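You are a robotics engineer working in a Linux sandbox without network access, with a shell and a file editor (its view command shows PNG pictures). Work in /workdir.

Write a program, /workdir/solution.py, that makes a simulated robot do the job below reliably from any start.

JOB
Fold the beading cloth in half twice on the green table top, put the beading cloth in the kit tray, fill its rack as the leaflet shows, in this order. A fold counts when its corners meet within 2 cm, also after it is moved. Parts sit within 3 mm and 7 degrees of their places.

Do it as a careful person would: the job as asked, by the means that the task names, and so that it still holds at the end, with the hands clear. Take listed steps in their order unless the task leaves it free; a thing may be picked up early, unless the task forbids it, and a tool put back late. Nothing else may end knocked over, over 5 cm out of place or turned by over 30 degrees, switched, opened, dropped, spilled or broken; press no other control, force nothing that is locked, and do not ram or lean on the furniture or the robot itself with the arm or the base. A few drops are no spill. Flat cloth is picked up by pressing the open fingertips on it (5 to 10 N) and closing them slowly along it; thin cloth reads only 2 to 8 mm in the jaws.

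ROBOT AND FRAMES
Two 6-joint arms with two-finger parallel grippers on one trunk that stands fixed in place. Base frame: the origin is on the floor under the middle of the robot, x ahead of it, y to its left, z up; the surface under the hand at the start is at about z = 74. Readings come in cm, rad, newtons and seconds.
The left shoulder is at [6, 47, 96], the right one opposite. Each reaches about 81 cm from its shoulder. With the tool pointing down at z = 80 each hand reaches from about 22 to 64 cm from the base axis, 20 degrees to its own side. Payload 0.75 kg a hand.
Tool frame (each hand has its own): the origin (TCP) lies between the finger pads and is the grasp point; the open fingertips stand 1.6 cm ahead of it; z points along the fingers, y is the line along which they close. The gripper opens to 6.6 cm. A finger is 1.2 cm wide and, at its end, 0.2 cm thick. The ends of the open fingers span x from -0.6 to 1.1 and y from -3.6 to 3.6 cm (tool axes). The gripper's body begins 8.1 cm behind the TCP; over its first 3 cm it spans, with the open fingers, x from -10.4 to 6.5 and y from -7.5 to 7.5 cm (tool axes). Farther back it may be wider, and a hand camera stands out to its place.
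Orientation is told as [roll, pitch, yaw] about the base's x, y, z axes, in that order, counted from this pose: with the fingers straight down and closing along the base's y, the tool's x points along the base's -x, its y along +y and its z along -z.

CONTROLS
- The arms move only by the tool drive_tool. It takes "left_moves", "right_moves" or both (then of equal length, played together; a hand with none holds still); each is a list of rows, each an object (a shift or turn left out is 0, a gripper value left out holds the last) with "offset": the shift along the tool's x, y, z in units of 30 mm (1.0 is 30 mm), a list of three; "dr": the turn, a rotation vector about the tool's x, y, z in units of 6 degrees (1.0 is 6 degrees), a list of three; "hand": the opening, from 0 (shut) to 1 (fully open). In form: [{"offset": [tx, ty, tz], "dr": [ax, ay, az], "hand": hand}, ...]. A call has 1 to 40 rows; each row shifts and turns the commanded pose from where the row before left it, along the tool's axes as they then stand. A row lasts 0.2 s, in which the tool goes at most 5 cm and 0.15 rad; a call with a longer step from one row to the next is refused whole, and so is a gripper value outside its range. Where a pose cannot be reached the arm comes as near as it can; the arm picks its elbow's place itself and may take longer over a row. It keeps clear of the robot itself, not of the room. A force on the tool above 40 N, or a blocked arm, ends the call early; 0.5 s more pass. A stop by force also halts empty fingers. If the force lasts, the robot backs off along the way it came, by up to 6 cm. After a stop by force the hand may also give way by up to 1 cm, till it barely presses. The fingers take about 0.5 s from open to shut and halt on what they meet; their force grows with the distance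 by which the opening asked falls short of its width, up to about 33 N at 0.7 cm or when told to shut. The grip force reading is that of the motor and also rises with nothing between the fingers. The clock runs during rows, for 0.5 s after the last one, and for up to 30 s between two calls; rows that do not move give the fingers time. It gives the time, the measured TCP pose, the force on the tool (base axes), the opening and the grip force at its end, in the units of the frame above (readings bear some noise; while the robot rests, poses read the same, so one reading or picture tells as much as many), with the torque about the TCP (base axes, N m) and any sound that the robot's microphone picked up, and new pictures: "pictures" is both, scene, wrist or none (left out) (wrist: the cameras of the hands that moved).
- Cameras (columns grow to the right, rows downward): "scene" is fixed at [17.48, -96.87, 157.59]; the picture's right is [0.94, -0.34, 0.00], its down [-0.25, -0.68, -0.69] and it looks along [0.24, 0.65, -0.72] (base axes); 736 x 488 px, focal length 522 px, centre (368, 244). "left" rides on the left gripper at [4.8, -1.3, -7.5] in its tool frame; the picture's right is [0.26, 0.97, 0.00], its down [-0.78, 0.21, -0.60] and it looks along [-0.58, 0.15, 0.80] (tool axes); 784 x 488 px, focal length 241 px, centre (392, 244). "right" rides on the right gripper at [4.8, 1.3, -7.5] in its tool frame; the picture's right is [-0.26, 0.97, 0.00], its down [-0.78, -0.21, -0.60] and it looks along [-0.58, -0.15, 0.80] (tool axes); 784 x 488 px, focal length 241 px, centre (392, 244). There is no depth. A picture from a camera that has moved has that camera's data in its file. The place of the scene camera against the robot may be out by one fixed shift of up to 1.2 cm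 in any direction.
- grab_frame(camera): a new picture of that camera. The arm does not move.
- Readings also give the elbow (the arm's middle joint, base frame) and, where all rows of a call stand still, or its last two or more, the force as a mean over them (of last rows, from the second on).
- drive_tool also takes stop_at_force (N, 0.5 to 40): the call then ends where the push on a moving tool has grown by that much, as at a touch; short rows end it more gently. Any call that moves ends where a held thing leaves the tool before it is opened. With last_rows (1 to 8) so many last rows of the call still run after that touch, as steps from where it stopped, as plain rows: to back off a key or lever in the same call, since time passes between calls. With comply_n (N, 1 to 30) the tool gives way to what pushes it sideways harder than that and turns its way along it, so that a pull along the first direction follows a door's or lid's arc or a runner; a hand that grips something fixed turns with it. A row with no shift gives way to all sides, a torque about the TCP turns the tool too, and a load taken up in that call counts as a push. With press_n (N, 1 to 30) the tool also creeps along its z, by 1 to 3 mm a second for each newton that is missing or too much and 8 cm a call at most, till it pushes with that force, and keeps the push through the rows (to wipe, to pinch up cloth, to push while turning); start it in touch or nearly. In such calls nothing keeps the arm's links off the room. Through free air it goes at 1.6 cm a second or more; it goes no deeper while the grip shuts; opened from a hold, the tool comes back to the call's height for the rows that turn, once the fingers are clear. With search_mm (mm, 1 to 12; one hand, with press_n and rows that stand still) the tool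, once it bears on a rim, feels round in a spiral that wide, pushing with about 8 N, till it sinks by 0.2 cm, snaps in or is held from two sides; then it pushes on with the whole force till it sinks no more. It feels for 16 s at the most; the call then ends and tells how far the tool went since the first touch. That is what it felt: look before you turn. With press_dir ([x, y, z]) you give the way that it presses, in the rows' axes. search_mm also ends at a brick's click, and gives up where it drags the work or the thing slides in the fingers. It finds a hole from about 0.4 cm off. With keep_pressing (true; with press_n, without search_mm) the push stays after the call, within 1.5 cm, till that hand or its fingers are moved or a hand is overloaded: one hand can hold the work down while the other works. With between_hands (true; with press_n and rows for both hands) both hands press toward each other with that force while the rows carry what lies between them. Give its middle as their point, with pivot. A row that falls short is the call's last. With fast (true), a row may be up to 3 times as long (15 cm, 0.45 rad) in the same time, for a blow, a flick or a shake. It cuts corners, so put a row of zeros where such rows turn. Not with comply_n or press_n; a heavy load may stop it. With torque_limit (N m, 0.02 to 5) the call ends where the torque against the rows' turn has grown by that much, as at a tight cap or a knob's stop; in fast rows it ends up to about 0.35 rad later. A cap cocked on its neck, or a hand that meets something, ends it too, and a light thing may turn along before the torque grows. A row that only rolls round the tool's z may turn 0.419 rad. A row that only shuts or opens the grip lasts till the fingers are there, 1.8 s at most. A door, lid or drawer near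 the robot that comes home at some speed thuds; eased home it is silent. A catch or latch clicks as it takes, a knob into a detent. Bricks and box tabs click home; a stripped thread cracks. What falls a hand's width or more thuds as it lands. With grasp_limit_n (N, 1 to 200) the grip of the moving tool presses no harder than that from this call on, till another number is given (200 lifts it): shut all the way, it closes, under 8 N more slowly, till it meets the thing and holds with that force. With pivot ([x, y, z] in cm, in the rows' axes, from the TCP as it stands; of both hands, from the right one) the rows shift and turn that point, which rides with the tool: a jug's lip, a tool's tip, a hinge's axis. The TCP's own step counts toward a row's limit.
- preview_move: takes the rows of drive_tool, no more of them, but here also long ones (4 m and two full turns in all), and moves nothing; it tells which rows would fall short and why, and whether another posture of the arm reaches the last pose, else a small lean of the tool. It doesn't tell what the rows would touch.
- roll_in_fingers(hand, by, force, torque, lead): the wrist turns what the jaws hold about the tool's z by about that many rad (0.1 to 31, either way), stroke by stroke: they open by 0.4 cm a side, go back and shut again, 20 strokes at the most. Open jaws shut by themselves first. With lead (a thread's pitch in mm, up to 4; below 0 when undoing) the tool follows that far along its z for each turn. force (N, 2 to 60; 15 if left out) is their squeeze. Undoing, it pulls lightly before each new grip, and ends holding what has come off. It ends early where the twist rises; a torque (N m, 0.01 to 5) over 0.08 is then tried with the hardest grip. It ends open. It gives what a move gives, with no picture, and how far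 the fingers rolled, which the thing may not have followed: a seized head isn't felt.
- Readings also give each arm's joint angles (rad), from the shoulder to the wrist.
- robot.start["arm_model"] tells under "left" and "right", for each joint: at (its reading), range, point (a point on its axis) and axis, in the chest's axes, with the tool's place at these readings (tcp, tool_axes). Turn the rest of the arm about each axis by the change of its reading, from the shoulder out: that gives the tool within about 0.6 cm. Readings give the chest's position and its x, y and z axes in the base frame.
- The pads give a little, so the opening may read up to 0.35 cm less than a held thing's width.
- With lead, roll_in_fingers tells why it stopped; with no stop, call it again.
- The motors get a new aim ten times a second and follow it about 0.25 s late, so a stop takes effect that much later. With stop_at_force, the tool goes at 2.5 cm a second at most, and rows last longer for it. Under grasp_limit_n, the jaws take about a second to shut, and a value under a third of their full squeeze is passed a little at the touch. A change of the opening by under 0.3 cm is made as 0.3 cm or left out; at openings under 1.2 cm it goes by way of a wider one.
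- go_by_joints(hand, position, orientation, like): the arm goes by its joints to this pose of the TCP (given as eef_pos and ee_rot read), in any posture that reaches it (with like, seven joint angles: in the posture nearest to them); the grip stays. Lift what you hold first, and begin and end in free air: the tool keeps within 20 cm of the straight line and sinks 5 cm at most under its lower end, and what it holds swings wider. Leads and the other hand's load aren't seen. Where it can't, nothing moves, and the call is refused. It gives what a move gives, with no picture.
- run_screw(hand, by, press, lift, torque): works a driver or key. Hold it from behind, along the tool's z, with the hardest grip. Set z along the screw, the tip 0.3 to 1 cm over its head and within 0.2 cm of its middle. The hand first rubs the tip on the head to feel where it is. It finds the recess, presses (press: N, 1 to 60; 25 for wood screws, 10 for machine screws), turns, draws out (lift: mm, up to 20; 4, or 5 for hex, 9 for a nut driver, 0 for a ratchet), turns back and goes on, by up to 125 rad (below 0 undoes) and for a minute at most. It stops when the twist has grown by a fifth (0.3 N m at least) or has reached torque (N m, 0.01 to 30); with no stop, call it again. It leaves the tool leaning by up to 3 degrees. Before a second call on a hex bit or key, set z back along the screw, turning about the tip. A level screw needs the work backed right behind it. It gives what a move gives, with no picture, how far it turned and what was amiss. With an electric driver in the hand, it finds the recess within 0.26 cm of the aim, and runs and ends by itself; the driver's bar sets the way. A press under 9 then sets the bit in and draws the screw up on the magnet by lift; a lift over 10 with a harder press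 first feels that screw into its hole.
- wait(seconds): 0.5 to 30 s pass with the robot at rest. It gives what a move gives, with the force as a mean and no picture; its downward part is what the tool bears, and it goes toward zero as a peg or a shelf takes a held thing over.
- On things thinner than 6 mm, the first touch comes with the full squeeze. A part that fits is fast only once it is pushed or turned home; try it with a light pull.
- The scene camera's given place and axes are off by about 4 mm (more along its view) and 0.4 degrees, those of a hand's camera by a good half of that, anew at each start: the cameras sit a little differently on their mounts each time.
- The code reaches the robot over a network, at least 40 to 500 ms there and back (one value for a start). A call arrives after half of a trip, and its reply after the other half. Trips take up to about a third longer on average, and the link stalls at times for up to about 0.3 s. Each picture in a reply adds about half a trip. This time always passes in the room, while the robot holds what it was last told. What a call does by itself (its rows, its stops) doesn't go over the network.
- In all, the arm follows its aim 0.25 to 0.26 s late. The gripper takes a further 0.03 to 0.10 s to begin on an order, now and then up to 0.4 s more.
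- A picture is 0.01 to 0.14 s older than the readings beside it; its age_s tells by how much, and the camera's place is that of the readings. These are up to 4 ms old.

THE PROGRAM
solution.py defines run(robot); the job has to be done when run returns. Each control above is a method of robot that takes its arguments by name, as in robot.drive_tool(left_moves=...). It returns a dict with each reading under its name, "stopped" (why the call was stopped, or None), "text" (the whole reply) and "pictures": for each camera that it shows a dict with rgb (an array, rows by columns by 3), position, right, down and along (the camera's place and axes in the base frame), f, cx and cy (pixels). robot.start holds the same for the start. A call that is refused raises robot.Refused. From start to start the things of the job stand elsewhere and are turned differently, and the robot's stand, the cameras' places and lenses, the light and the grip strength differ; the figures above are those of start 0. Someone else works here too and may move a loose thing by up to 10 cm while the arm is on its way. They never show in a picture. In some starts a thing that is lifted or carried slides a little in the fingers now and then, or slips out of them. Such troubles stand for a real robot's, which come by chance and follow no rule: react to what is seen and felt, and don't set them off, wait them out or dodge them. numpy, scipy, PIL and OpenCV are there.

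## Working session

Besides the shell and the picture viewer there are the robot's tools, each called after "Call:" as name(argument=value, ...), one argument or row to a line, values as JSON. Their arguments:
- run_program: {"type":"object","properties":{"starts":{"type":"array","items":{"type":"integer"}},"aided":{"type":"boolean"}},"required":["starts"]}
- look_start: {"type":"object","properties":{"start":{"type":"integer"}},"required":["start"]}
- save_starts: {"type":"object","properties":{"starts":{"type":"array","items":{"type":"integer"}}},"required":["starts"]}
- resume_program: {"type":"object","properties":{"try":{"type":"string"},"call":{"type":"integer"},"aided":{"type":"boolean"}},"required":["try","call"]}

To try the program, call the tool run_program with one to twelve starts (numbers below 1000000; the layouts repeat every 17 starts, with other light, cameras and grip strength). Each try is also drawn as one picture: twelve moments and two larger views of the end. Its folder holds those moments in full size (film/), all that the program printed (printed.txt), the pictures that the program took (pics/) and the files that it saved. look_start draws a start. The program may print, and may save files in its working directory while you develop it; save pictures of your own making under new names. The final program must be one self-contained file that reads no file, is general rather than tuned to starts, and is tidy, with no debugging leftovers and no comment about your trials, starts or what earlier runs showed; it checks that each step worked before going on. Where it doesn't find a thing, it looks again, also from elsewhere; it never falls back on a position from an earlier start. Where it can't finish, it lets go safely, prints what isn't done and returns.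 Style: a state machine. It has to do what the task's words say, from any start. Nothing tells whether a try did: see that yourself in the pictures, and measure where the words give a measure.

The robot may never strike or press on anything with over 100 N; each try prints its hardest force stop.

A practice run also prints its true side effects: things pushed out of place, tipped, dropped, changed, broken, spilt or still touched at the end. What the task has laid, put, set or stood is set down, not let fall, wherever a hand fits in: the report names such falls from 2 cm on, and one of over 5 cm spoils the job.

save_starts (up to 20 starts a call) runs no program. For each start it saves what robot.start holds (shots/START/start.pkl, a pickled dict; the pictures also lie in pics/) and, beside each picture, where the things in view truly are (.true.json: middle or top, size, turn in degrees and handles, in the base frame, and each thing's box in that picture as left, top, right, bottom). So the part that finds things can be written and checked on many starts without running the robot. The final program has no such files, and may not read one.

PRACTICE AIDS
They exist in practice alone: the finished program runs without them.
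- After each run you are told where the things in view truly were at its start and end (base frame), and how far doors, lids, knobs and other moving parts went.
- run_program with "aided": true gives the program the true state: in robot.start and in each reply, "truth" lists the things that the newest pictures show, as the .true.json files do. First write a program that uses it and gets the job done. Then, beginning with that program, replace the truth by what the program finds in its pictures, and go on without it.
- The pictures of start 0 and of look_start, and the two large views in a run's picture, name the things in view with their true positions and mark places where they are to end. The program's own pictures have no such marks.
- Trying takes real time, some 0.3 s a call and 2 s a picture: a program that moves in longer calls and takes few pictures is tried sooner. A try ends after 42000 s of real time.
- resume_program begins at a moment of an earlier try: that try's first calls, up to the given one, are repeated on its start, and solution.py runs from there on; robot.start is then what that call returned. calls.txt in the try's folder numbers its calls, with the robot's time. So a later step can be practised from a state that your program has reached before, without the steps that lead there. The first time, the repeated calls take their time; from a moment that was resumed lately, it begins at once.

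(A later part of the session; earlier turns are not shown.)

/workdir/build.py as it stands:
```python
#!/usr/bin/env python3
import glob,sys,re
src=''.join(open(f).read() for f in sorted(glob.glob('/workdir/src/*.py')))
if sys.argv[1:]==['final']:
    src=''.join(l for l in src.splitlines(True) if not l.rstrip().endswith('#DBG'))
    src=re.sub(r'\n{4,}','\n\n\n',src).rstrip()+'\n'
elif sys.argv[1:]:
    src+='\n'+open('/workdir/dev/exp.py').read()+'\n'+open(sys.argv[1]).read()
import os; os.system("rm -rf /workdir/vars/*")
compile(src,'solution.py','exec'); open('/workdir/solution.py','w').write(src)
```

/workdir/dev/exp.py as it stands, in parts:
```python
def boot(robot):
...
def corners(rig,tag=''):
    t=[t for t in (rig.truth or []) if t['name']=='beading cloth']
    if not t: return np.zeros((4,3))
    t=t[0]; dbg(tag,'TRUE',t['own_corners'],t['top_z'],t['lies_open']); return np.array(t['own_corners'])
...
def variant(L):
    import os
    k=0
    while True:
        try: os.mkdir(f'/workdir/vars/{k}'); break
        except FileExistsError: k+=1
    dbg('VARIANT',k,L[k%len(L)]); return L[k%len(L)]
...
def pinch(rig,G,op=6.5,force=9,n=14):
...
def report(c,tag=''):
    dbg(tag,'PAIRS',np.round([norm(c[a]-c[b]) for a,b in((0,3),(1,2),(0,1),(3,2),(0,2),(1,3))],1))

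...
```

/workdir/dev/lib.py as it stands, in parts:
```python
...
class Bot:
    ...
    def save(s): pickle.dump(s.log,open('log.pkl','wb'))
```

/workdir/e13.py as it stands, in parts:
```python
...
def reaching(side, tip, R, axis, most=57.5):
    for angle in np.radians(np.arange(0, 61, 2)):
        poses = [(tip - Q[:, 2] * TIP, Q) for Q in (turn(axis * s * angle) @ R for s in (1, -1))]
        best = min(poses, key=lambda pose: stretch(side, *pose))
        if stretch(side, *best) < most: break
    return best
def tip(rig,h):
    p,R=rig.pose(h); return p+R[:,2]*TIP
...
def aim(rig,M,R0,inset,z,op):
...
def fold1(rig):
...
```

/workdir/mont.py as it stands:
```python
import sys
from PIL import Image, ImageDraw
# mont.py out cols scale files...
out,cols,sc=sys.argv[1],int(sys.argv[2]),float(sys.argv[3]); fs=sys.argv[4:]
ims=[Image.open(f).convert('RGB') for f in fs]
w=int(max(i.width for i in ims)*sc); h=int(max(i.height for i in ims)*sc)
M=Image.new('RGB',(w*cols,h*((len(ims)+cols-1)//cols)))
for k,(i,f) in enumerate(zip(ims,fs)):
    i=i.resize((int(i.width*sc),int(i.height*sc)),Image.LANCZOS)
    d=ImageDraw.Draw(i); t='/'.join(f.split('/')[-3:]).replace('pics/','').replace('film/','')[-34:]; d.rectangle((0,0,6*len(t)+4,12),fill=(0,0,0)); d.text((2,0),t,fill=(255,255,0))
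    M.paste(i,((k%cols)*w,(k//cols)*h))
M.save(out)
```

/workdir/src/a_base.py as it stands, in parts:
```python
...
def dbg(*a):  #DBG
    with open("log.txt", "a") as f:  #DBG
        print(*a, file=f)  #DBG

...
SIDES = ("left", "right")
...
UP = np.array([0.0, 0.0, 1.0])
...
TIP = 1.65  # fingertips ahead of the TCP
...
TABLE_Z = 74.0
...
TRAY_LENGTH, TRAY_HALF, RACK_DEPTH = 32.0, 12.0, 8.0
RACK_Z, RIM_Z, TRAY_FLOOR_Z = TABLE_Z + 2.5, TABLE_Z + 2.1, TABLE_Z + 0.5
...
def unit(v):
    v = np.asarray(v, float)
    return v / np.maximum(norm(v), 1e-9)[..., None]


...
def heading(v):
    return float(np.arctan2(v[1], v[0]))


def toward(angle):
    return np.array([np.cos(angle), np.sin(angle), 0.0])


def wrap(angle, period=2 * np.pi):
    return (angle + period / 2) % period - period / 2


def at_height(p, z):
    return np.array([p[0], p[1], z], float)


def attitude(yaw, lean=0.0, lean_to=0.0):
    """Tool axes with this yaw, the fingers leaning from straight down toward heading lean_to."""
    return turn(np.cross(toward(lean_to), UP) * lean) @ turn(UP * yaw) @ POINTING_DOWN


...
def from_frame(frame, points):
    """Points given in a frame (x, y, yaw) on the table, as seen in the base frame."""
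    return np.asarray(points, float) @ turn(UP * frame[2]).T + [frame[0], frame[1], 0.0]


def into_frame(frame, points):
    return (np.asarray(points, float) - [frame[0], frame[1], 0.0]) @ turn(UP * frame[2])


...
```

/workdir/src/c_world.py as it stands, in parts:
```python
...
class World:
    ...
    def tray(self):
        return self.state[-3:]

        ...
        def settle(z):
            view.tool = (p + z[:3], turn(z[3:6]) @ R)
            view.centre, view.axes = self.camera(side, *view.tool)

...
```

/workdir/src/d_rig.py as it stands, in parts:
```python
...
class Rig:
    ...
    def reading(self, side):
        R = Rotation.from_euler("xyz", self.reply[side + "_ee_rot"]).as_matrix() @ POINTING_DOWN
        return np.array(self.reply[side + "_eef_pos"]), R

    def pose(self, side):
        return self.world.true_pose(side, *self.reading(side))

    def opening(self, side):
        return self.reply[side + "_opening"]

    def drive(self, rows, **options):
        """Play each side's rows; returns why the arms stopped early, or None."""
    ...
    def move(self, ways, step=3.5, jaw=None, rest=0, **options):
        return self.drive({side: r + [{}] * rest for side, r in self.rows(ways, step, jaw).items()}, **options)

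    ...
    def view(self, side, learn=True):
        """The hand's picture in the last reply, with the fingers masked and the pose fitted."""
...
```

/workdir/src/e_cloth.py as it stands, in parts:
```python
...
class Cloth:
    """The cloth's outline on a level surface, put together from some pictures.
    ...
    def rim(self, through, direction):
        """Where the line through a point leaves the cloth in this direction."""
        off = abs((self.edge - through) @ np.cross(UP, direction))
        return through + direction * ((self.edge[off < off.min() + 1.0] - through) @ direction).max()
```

```bash
cd /workdir
ls runs/020_start40/pics runs/020_start40/*.pkl | head -80; grep -E "TRUE|GRIP|own" runs/020_start40/log.txt | cut -c1-220
```

```text
runs/020_start40/v000_left.pkl
runs/020_start40/v000_right.pkl
runs/020_start40/v002_left.pkl
runs/020_start40/v002_right.pkl
runs/020_start40/v004_left.pkl
runs/020_start40/v004_right.pkl
runs/020_start40/v013_left.pkl
runs/020_start40/v013_right.pkl
runs/020_start40/v020_right.pkl
runs/020_start40/v024_right.pkl
runs/020_start40/v026_right.pkl
runs/020_start40/v034_right.pkl
runs/020_start40/v043_right.pkl
runs/020_start40/v054_right.pkl

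runs/020_start40/pics:
000_left.json
000_left.png
000_right.json
000_right.png
000_scene.json
000_scene.png
002_left.json
002_left.png
002_right.json
002_right.png
005_left.json
005_left.png
005_right.json
005_right.png
011_left.json
011_left.png
011_right.json
011_right.png
011_scene.json
011_scene.png
012_left.json
012_left.png
012_right.json
012_right.png
012_scene.json
012_scene.png
016_left.json
016_left.png
016_right.json
016_right.png
016_scene.json
016_scene.png
023_right.json
023_right.png
023_scene.json
023_scene.png
024_right.json
024_right.png
024_scene.json
024_scene.png
029_right.json
029_right.png
029_scene.json
029_scene.png
031_right.json
031_right.png
031_scene.json
031_scene.png
037_right.json
037_right.png
037_scene.json
037_scene.png
041_right.json
041_right.png
041_scene.json
041_scene.png
048_right.json
048_right.png
048_scene.json
048_scene.png
051_right.json
051_right.png
051_scene.json
051_scene.png
 TRUE [[32.3, 16.8, 74.1], [33.8, -15.5, 74.1], [66.1, -14.5, 74.1], [64.5, 17.7, 74.1]] 74.3 1.0
own left [64.18 17.17 31.81 16.48] [ True  True] [48.04 14.96 74.1 ]
own right [ 33.37 -15.16  65.71 -14.16] [ True  True] [ 49.51 -13.69  74.1 ]
GRIP [0.29, 0.29]
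f1 hang TRUE [[27.0, 16.2, 71.7], [25.9, -16.1, 72.0], [26.3, -17.0, 72.0], [27.0, 15.2, 71.7]] 87.9 0.12
FOLD1 TRUE [[31.3, 16.5, 74.2], [31.0, -15.9, 74.3], [31.2, -16.8, 74.1], [31.5, 15.5, 74.1]] 75.6 0.54
own [ 31.14  16.28  30.92 -16.44  47.12 -16.8   47.12  14.75] [ True  True  True  True]
ownB [ 30.92 -16.48  74.3 ] [False  True  True False]
GRIP [1.01]
pinch2 TRUE [[31.2, 15.1, 74.2], [32.2, -16.6, 77.0], [32.4, -17.9, 74.1], [31.4, 14.1, 74.1]] 77.2 0.51
top2 TRUE [[30.7, 2.3, 74.1], [32.9, -23.3, 87.4], [32.6, -23.8, 74.1], [33.9, 5.5, 74.1]] 88.5 0.43
ownF [ 37.14   3.96  30.31 -26.79  51.39 -23.34  47.87   3.56] [False  True False  True]
FOLD2 TRUE [[30.7, 2.3, 74.1], [32.9, 4.0, 74.3], [26.5, -10.5, 73.2], [33.9, 5.6, 74.1]] 77.4 0.32
STROKED TRUE [[30.7, 2.3, 74.1], [32.9, 4.0, 74.3], [26.5, -10.5, 73.2], [33.9, 5.6, 74.1]] 77.4 0.32
ownQ [ 35.25   4.55  30.15 -14.65  45.9  -12.8   46.2    1.85] [False False  True False] [14.92 20.08] 222.26624999999999
GRIP [0.0]
again3 TRUE [[31.0, 2.8, 74.1], [33.6, 4.3, 74.3], [26.9, -11.4, 72.4], [34.2, 5.9, 74.1]] 76.9 0.32
ownQ [ 34.5    5.3   29.1  -14.35  44.95 -13.45  45.3    1.7 ] [False False  True False] [15.12 20.52] 233.82
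GRIP [0.25]
again3 TRUE [[31.3, 2.8, 74.1], [34.2, 4.2, 74.4], [26.8, -11.4, 71.9], [34.6, 5.6, 74.1]] 76.8 0.32
ownQ [ 34.52   5.42  28.35 -14.35  42.75 -14.05  46.95  -2.95] [ True False False False] [15.61 20.66] 244.60875
GRIP [0.29]
pinch3 TRUE [[32.3, 2.4, 74.1], [35.3, 3.6, 74.3], [27.8, -12.4, 73.1], [35.6, 4.9, 74.1]] 77.4 0.29
carry TRUE [[41.2, -15.6, 74.4], [42.4, -12.7, 74.3], [43.2, -24.3, 76.3], [41.8, -11.6, 74.1]] 81.1 0.26
over TRUE [[46.3, -24.4, 74.6], [48.8, -22.4, 74.8], [43.6, -33.2, 75.1], [48.7, -21.1, 74.6]] 77.7 0.3
END TRUE [[46.3, -24.4, 74.6], [48.8, -22.4, 74.8], [43.6, -33.1, 75.2], [48.7, -21.1, 74.6]] 77.8 0.31
```

```bash
cd /workdir && python3 mont.py v/a.png 3 0.62 runs/020_start40/pics/023_right.png runs/020_start40/pics/024_right.png runs/020_start40/pics/024_scene.png runs/020_start49/pics/023_right.png runs/020_start49/pics/024_right.png runs/020_start49/pics/024_scene.png; for s in 34 35 36 37 38 39 40 41 42 43 44 45 46 47 48 49; do [ -d runs/020_start$s ] && (echo $s; grep -E "^(FOLD1|pinch2|top2) TRUE|^GRIP \[[0-9.]+\]" runs/020_start$s/log.txt | head -4| cut -c1-150); done
```

```text
34
FOLD1 TRUE [[28.5, 12.2, 74.2], [29.0, -20.1, 74.3], [29.2, -20.9, 74.1], [28.8, 11.4, 74.1]] 75.6 0.53
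GRIP [0.34]
GRIP [0.82]
pinch2 TRUE [[28.4, 10.4, 74.3], [30.8, -21.6, 75.8], [31.1, -22.1, 75.2], [28.7, 9.7, 74.1]] 76.7 0.5
35
FOLD1 TRUE [[29.0, 12.4, 74.2], [29.2, -20.0, 74.3], [29.4, -20.8, 74.1], [29.2, 11.5, 74.1]] 75.6 0.53
GRIP [0.32]
GRIP [0.32]
GRIP [0.68]
36
FOLD1 TRUE [[28.6, 16.5, 74.2], [28.7, -15.9, 74.3], [29.1, -16.7, 74.1], [29.0, 15.6, 74.1]] 75.5 0.53
GRIP [0.42]
GRIP [0.42]
GRIP [0.87]
37
FOLD1 TRUE [[28.4, 12.4, 74.2], [29.0, -20.0, 74.3], [29.3, -20.8, 74.1], [28.8, 11.5, 74.1]] 75.6 0.53
GRIP [0.38]
GRIP [0.35]
GRIP [0.32]
40
FOLD1 TRUE [[31.3, 16.5, 74.2], [31.0, -15.9, 74.3], [31.2, -16.8, 74.1], [31.5, 15.5, 74.1]] 75.6 0.54
GRIP [1.01]
pinch2 TRUE [[31.2, 15.1, 74.2], [32.2, -16.6, 77.0], [32.4, -17.9, 74.1], [31.4, 14.1, 74.1]] 77.2 0.51
top2 TRUE [[30.7, 2.3, 74.1], [32.9, -23.3, 87.4], [32.6, -23.8, 74.1], [33.9, 5.5, 74.1]] 88.5 0.43
41
FOLD1 TRUE [[28.4, 12.3, 74.2], [28.8, -20.1, 74.3], [29.0, -20.9, 74.1], [28.6, 11.4, 74.1]] 75.6 0.54
GRIP [0.3]
GRIP [0.34]
GRIP [0.65]
44
FOLD1 TRUE [[31.5, 21.8, 74.2], [30.8, -10.6, 74.3], [31.1, -11.5, 74.1], [31.7, 20.8, 74.1]] 75.5 0.53
GRIP [1.09]
pinch2 TRUE [[30.9, 20.3, 74.2], [33.3, -11.0, 78.1], [34.2, -11.8, 77.7], [31.1, 19.3, 74.1]] 78.1 0.51
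top2 TRUE [[28.4, 6.9, 73.9], [32.5, -13.3, 88.8], [27.9, -19.4, 70.1], [33.1, 11.6, 74.1]] 88.8 0.46
45
FOLD1 TRUE [[30.8, 11.9, 74.2], [31.9, -20.4, 74.3], [32.3, -21.2, 74.1], [31.8, 11.1, 74.1]] 75.6 0.53
GRIP [1.07]
pinch2 TRUE [[30.7, 10.6, 74.2], [33.0, -21.3, 76.2], [33.4, -22.2, 74.1], [31.6, 9.9, 74.1]] 76.5 0.51
top2 TRUE [[29.1, 1.0, 74.0], [36.7, -24.9, 85.7], [31.1, -26.4, 74.1], [33.1, 5.2, 74.1]] 87.7 0.45
46
FOLD1 TRUE [[28.7, 11.6, 74.2], [28.8, -20.8, 74.2], [29.4, -21.6, 74.1], [29.2, 10.6, 74.1]] 75.5 0.53
GRIP [0.36]
GRIP [0.64]
pinch2 TRUE [[28.6, 9.7, 74.2], [30.8, -22.5, 75.1], [31.5, -22.8, 74.2], [29.1, 8.9, 74.1]] 76.9 0.5
47
FOLD1 TRUE [[29.2, 21.7, 74.2], [28.5, -10.7, 74.3], [28.7, -11.4, 74.1], [29.4, 20.9, 74.1]] 75.6 0.52
GRIP [0.36]
GRIP [0.86]
pinch2 TRUE [[29.0, 19.2, 74.2], [29.3, -12.9, 75.7], [29.4, -13.6, 74.4], [29.2, 18.4, 74.1]] 76.4 0.5
48
FOLD1 TRUE [[28.4, 16.2, 74.2], [29.1, -16.1, 74.3], [29.4, -17.0, 74.1], [28.7, 15.3, 74.1]] 75.6 0.53
GRIP [0.98]
pinch2 TRUE [[28.3, 14.9, 74.2], [30.9, -16.2, 77.8], [31.2, -17.9, 74.4], [28.6, 14.0, 74.1]] 77.8 0.5
top2 TRUE [[28.9, 2.6, 74.1], [30.8, -22.3, 88.2], [27.9, -20.0, 74.1], [31.1, 4.5, 74.1]] 88.4 0.39
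49
FOLD1 TRUE [[28.6, 12.9, 74.2], [28.6, -19.4, 74.3], [28.8, -20.3, 74.1], [28.8, 12.0, 74.1]] 75.6 0.53
GRIP [0.85]
pinch2 TRUE [[28.3, 11.5, 74.2], [30.6, -20.2, 77.5], [31.0, -21.2, 76.1], [28.5, 10.6, 74.1]] 77.5 0.5
top2 TRUE [[27.9, 0.4, 74.2], [34.6, -25.2, 85.1], [35.0, -25.3, 84.8], [28.1, -0.5, 74.1]] 88.5 0.38Traceback (most recent call last):
  File "/workdir/mont.py", line 5, in <module>
    ims=[Image.open(f).convert('RGB') for f in fs]
         ~~~~~~~~~~^^^
    fp = builtins.open(filename, "rb")
FileNotFoundError: [Errno 2] No such file or directory: 'runs/020_start49/pics/023_right.png'
```

View /workdir/v/a.png

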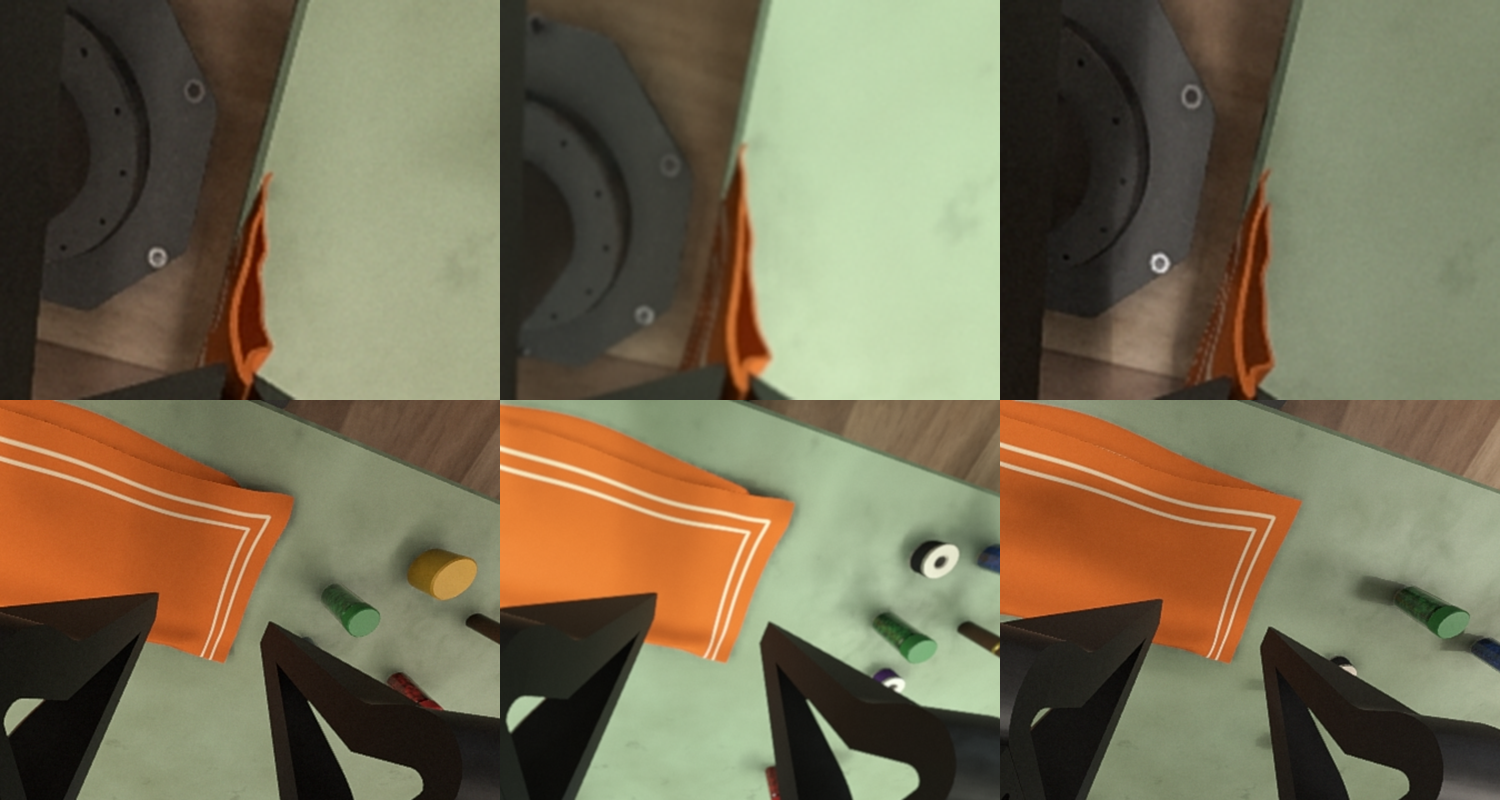

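```bash
cd /workdir && for s in 40 45 48 49 34 46; do echo $s $(ls runs/020_start$s/pics | grep right.png | tr '\n' ' '); done; sed -n 1,200p runs/020_start40/log.txt | grep -E "^ +\[(1[4-9]|2[0-1])\]" | cut -c1-150; cat runs/020_start40/calls.txt | sed -n 14,26p | cut -c1-200
```

```text
40 000_right.png 002_right.png 005_right.png 011_right.png 012_right.png 016_right.png 023_right.png 024_right.png 029_right.png 031_right.png 037_right.png 041_right.png 048_right.png 051_right.png 058_right.png 059_right.png 061_right.png 063_right.png
45 000_right.png 002_right.png 005_right.png 013_right.png 014_right.png 018_right.png 024_right.png 025_right.png 030_right.png 037_right.png 040_right.png 047_right.png 050_right.png 058_right.png 059_right.png 061_right.png 063_right.png
48 000_right.png 002_right.png 005_right.png 011_right.png 012_right.png 016_right.png 025_right.png 026_right.png 031_right.png 033_right.png 039_right.png 042_right.png 049_right.png 052_right.png 059_right.png 060_right.png 062_right.png 064_right.png
49 000_right.png 002_right.png 005_right.png 013_right.png 014_right.png 018_right.png 025_right.png 026_right.png 031_right.png 040_right.png 041_right.png 042_right.png 044_right.png
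34 000_right.png 002_right.png 005_right.png 011_right.png 012_right.png 016_right.png 023_right.png 026_right.png 035_right.png 036_right.png 041_right.png 043_right.png 049_right.png 052_right.png 059_right.png 062_right.png 069_right.png 070_right.png 072_right.png 074_right.png
46 000_right.png 002_right.png 005_right.png 013_right.png 014_right.png 018_right.png 025_right.png 028_right.png 035_right.png 036_right.png 041_right.png 048_right.png 051_right.png 058_right.png 061_right.png 068_right.png 069_right.png 071_right.png 073_right.png
  [14] t42.4 w253 n6 l [32.95 27.82 95.48] 0.47 F-0.5 T-0.01 o4.18 g0.0 r [ 38.6  -14.24  80.33] 0.23 F2.7 T0.07 o4.25 g0.0 
  [15] t44.2 w257 n5 r [ 38.66 -14.23  76.73] 0.09 F2.9 T0.10 o4.25 g0.1 
  [16] t46.0 w262 n5 r [ 38.9  -14.48  76.72] 0.16 F2.5 T0.13 o4.25 g0.1 
  [17] t47.8 w273 n5 r [ 39.01 -14.4   75.75] 0.43 F11.0 T0.09 o4.21 g0.1 press_n press_dir 
  [18] t49.8 w294 n6 r [ 39.03 -14.38  75.75] 0.54 F12.4 T0.10 o4.25 g0.0 press_n comply_n press_dir 
  [19] t53.2 w330 n13 r [ 39.08 -14.18  75.75] 0.82 F10.1 T-0.14 o1.01 g31.5 press_n press_dir pictures comply_n 
  [20] t57.7 w371 n17 r [ 38.8  -19.18  87.79] -1.12 F-0.3 T-0.09 o1.01 g30.9 pictures 
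  [21] t60.3 w390 n7 r [39.19 -8.76 83.52] -1.49 F0.1 T-0.07 o1.01 g31.7 
14 42.4 s drive_tool
15 44.2 s drive_tool
16 46.0 s drive_tool
17 47.8 s drive_tool
18 49.8 s drive_tool
19 53.2 s drive_tool
20 57.7 s drive_tool
21 60.3 s drive_tool
22 62.9 s drive_tool
23 65.9 s drive_tool
24 67.9 s drive_tool
25 70.5 s drive_tool
26 75.3 s drive_tool
```

```bash
cd /workdir && cat > crop.py <<'E'
import sys
from PIL import Image, ImageDraw
# crop.py cols scale l,t,r,b files...
cols,sc=int(sys.argv[1]),float(sys.argv[2]); box=tuple(map(int,sys.argv[3].split(','))); fs=sys.argv[4:]
w,h=int((box[2]-box[0])*sc),int((box[3]-box[1])*sc)
M=Image.new('RGB',(w*cols,h*((len(fs)+cols-1)//cols)))
for k,f in enumerate(fs):
    i=Image.open(f).convert('RGB').crop(box).resize((w,h),Image.LANCZOS)
    d=ImageDraw.Draw(i); t='/'.join(f.split('/')[-3:]).replace('pics/','').replace('film/','')[-34:]; d.rectangle((0,0,6*len(t)+4,12),fill=(0,0,0)); d.text((2,0),t,fill=(255,255,0))
    M.paste(i,((k%cols)*w,(k//cols)*h))
M.save('/workdir/v/a.png')
E
R=runs/020_start; python3 crop.py 4 0.85 170,0,620,400 ${R}40/pics/023_right.png ${R}45/pics/024_right.png ${R}48/pics/025_right.png ${R}49/pics/025_right.png ${R}40/pics/024_right.png ${R}45/pics/025_right.png ${R}48/pics/026_right.png ${R}49/pics/026_right.png ${R}34/pics/023_right.png ${R}34/pics/035_right.png ${R}46/pics/025_right.png ${R}46/pics/035_right.png
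```

```text
(no output)
```

View /workdir/v/a.png

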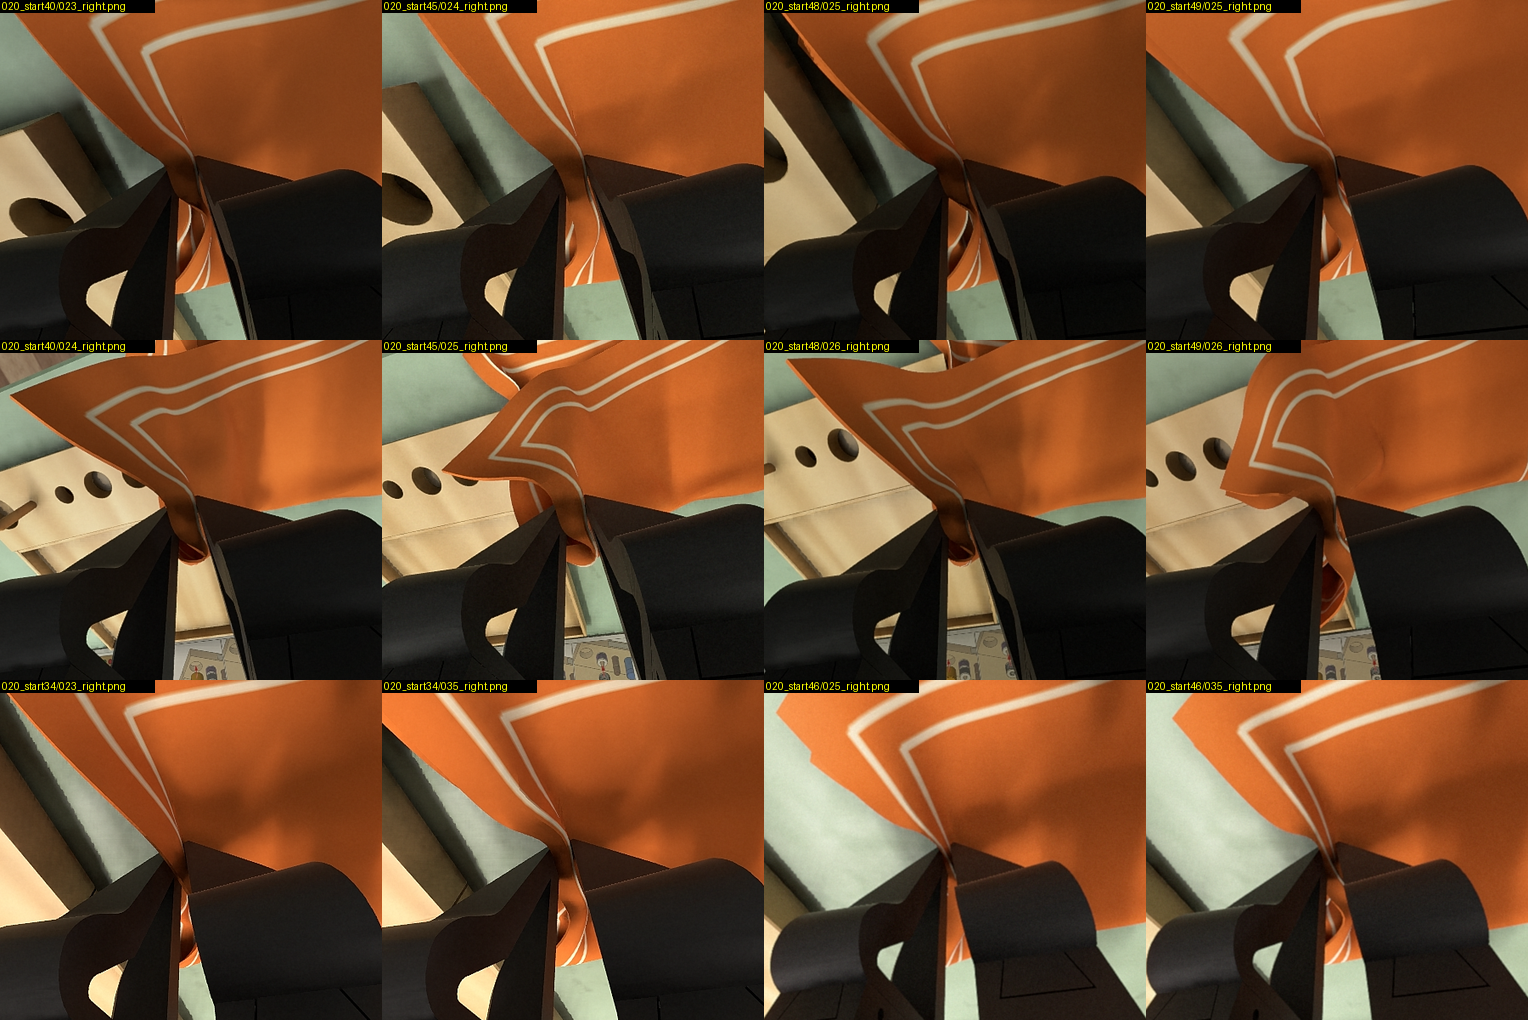

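```bash
cd /workdir && sed -n '1,/report(corners(rig,.FOLD1.)); return hem/p' e13.py > f1.py && cp f1.py e14.py && cat >> e14.py <<'E'
def straddle(Q,inward,w,h,most):
    R=attitude(heading(inward)-np.pi/2,min(most,np.arcsin(min(1,h/w))),heading(inward))
    return Q-R[:,2]*TIP-R[:,1]*w/2,R,w
def scoop(rig,edge,inward,depth,op,h,most,force=5,slide=0,side='right'):
    p,R,_=straddle(at_height(edge+inward*depth,TABLE_Z+h),inward,op,h,most)
    rig.move({side:[(p+UP*6,R)]},jaw=op)
    rig.settle({side:(p+UP*1.0,R)},within=0.25,tries=3)
    dn=(R.T@-UP).tolist()
    rig.drive({side:[{}]*7},press_n=force,press_dir=dn,pictures='both')
    p,R1=rig.pose(side); Q=p+R1[:,2]*TIP+R1[:,1]*op/2; dbg('ANCHOR',Q,(Q-edge)@inward,Q[2]-R1[2,1]*op)
    ws=np.linspace(op,1.15,int((op-1.15)/0.33)+1)[1:]
    way=[straddle(Q-inward*slide*(op-w)/2,inward,w,h,most) for w in ws]
    rows=rig.rows({side:way})[side]+[{'hand':0,'dr':[0,0,0.1*(-1)**i]} for i in range(4)]
    rig.drive({side:rows},press_n=force,press_dir=dn,pictures='both')
    p,R1=rig.pose(side); Q2=p+R1[:,2]*TIP+R1[:,1]*rig.opening(side)/2
    dbg('GRIP',[rig.opening(side)],Q2-Q,Q2[2]-R1[2,1]*rig.opening(side)); return (edge-Q2)@-inward
def fold2(rig,hem,V,gx=8.45):
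    W=rig.world; vs={h:rig.view(h) for h in SIDES}; c=Cloth(vs.values(),hem+X*8,span=26,z=74.3); dbg('own',c.corners[:,:2].ravel(),c.sure)
    ey=unit(c.corners[0]-c.corners[1]); ex=np.cross(ey,UP); R=attitude(heading(ex)); v=vs['right']
    cr=Cloth([v],hem+X*8,span=26,z=74.3); B=cr.corners[1]; dbg('ownB',B,cr.sure)
    P=cr.rim(B+ex*8.0+ey*5,-ey); rig.move({'left':[(np.array([33,28,96.]),attitude(0))],'right':[(P+ey*2+UP*9,R)]})
    d,op,slide={'p':(4.0,4.8,0),'q':(2.6,3.4,0),'r':(3.4,4.2,1)}[V]
    scoop(rig,P,ey,d,op,0.3,np.radians(14),slide=slide); gy=d-0.3
    corners(rig,'pinch2')
    T=at_height(tip(rig,'right'),TABLE_Z); yL=max(W.tray[1]+TRAY_HALF+18,-1.0); s=max(0,T[1]+32.2-d-yL)
    at=lambda O,a,z,*w: (*reaching('right',O+ey*a+UP*z,R,ex),*w)
    rig.move({'right':[at(T,1,4),at(T,4-s/2,9),at(T,7-s,12),at(T,12-s,13)]},step=2,rest=2,pictures='both'); tr=corners(rig,'top2')
    c=Cloth([rig.view('right')],hem+X*8,span=26,z=74.3); F=c.corners[np.argmax(c.corners@(X*0.3+Y))]; dbg('ownF',c.corners[:,:2].ravel(),c.sure)
    Gl=at_height(c.rim(F-ex*gx-ey*5,ey)-ey*gy,TABLE_Z)
    rig.move({'right':[at(Gl,-8,9)]},step=2,rest=1); rig.aim['right']=rig.reading('right')
    rig.move({'right':[at(Gl,-2,3.6),at(Gl,0,1.8)]},step=1.5,rest=1,pictures='both'); dbg('TIP',tip(rig,'right'),Gl); corners(rig,'down2')
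    rig.move({'right':[at(Gl,1,1.8,1.5),at(Gl,2.5,2.0,3.5),at(Gl,5,2.6,4.5),at(Gl,5,8,4.5)]},step=1.2)
    rig.move({'right':[at(Gl+ex*1,-6,15,4.2)]},rest=2,pictures='both'); report(corners(rig,'FOLD2')); rig.view('right')
    return Gl
def carry(rig,Gl,V):
    W=rig.world; tx,ty=toward(W.tray[2]),toward(W.tray[2]+np.pi/2)
    c=Cloth([rig.view('right')],Gl,span=22,z=75.0); dbg('ownQ',c.corners[:,:2].ravel(),c.sure,c.size,c.area); ex,ey=c.ahead,c.left
    d,op={'s':(5.6,6.5),'t':(4.1,5.0)}[V]; h,most=0.6,np.radians(28)
    scoop(rig,c.rim(c.centre,-ey),ey,d,op,h,most)
    report(corners(rig,'pinch3')); T=at_height(tip(rig,'right'),TABLE_Z)
    def w(p,z,a):
        R=attitude(a,most,a+np.pi/2); return p+UP*z-R[:,2]*TIP,R
    E=from_frame(W.tray,[20,-7.7+d,TABLE_Z]); K=E+ty*17+tx*0.5; a=np.clip(wrap(heading(K-T)+np.pi/2),-0.6,0.6); a0=W.tray[2]
    rig.move({'right':[w(T,4,heading(ex)),w(T+(K-T)*0.4,8,a*0.6),w(K,8,a*0.4)]},step=2,rest=1,pictures='both'); report(corners(rig,'carry'))
    rig.move({'right':[w(E+ty*10,7,a0),w(E+ty*4,5,a0)]},step=2,rest=1); rig.aim['right']=rig.reading('right')
    rig.move({'right':[w(E,2.0,a0)]},step=1.5,rest=1,pictures='both'); report(corners(rig,'over'))
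    Q=at_height(E+ty*0.4,TRAY_FLOOR_Z+1.3)
    way=[straddle(Q,ty,x,h,most) for x in (1.6,2.5,3.5,op)]
    rig.move({'right':way+[(way[-1][0]+UP*7,way[-1][1])]},step=0.6*2)
    rig.move({'right':[(from_frame(W.tray,[18,-2,91.5]),attitude(0))]},rest=2,pictures='both'); t=corners(rig,'END'); report(t); rig.view('right'); dbg('INTRAY',into_frame(W.tray,t)[:,:2].ravel())
def main(robot):
    V=variant(['ps','qs','rs','pt','qt','rt'])
    rig=boot(robot); hem=fold1(rig); Gl=fold2(rig,hem,V[0]); carry(rig,Gl,V[1])
E
./build.py e14.py
```

```text
(no output)
```

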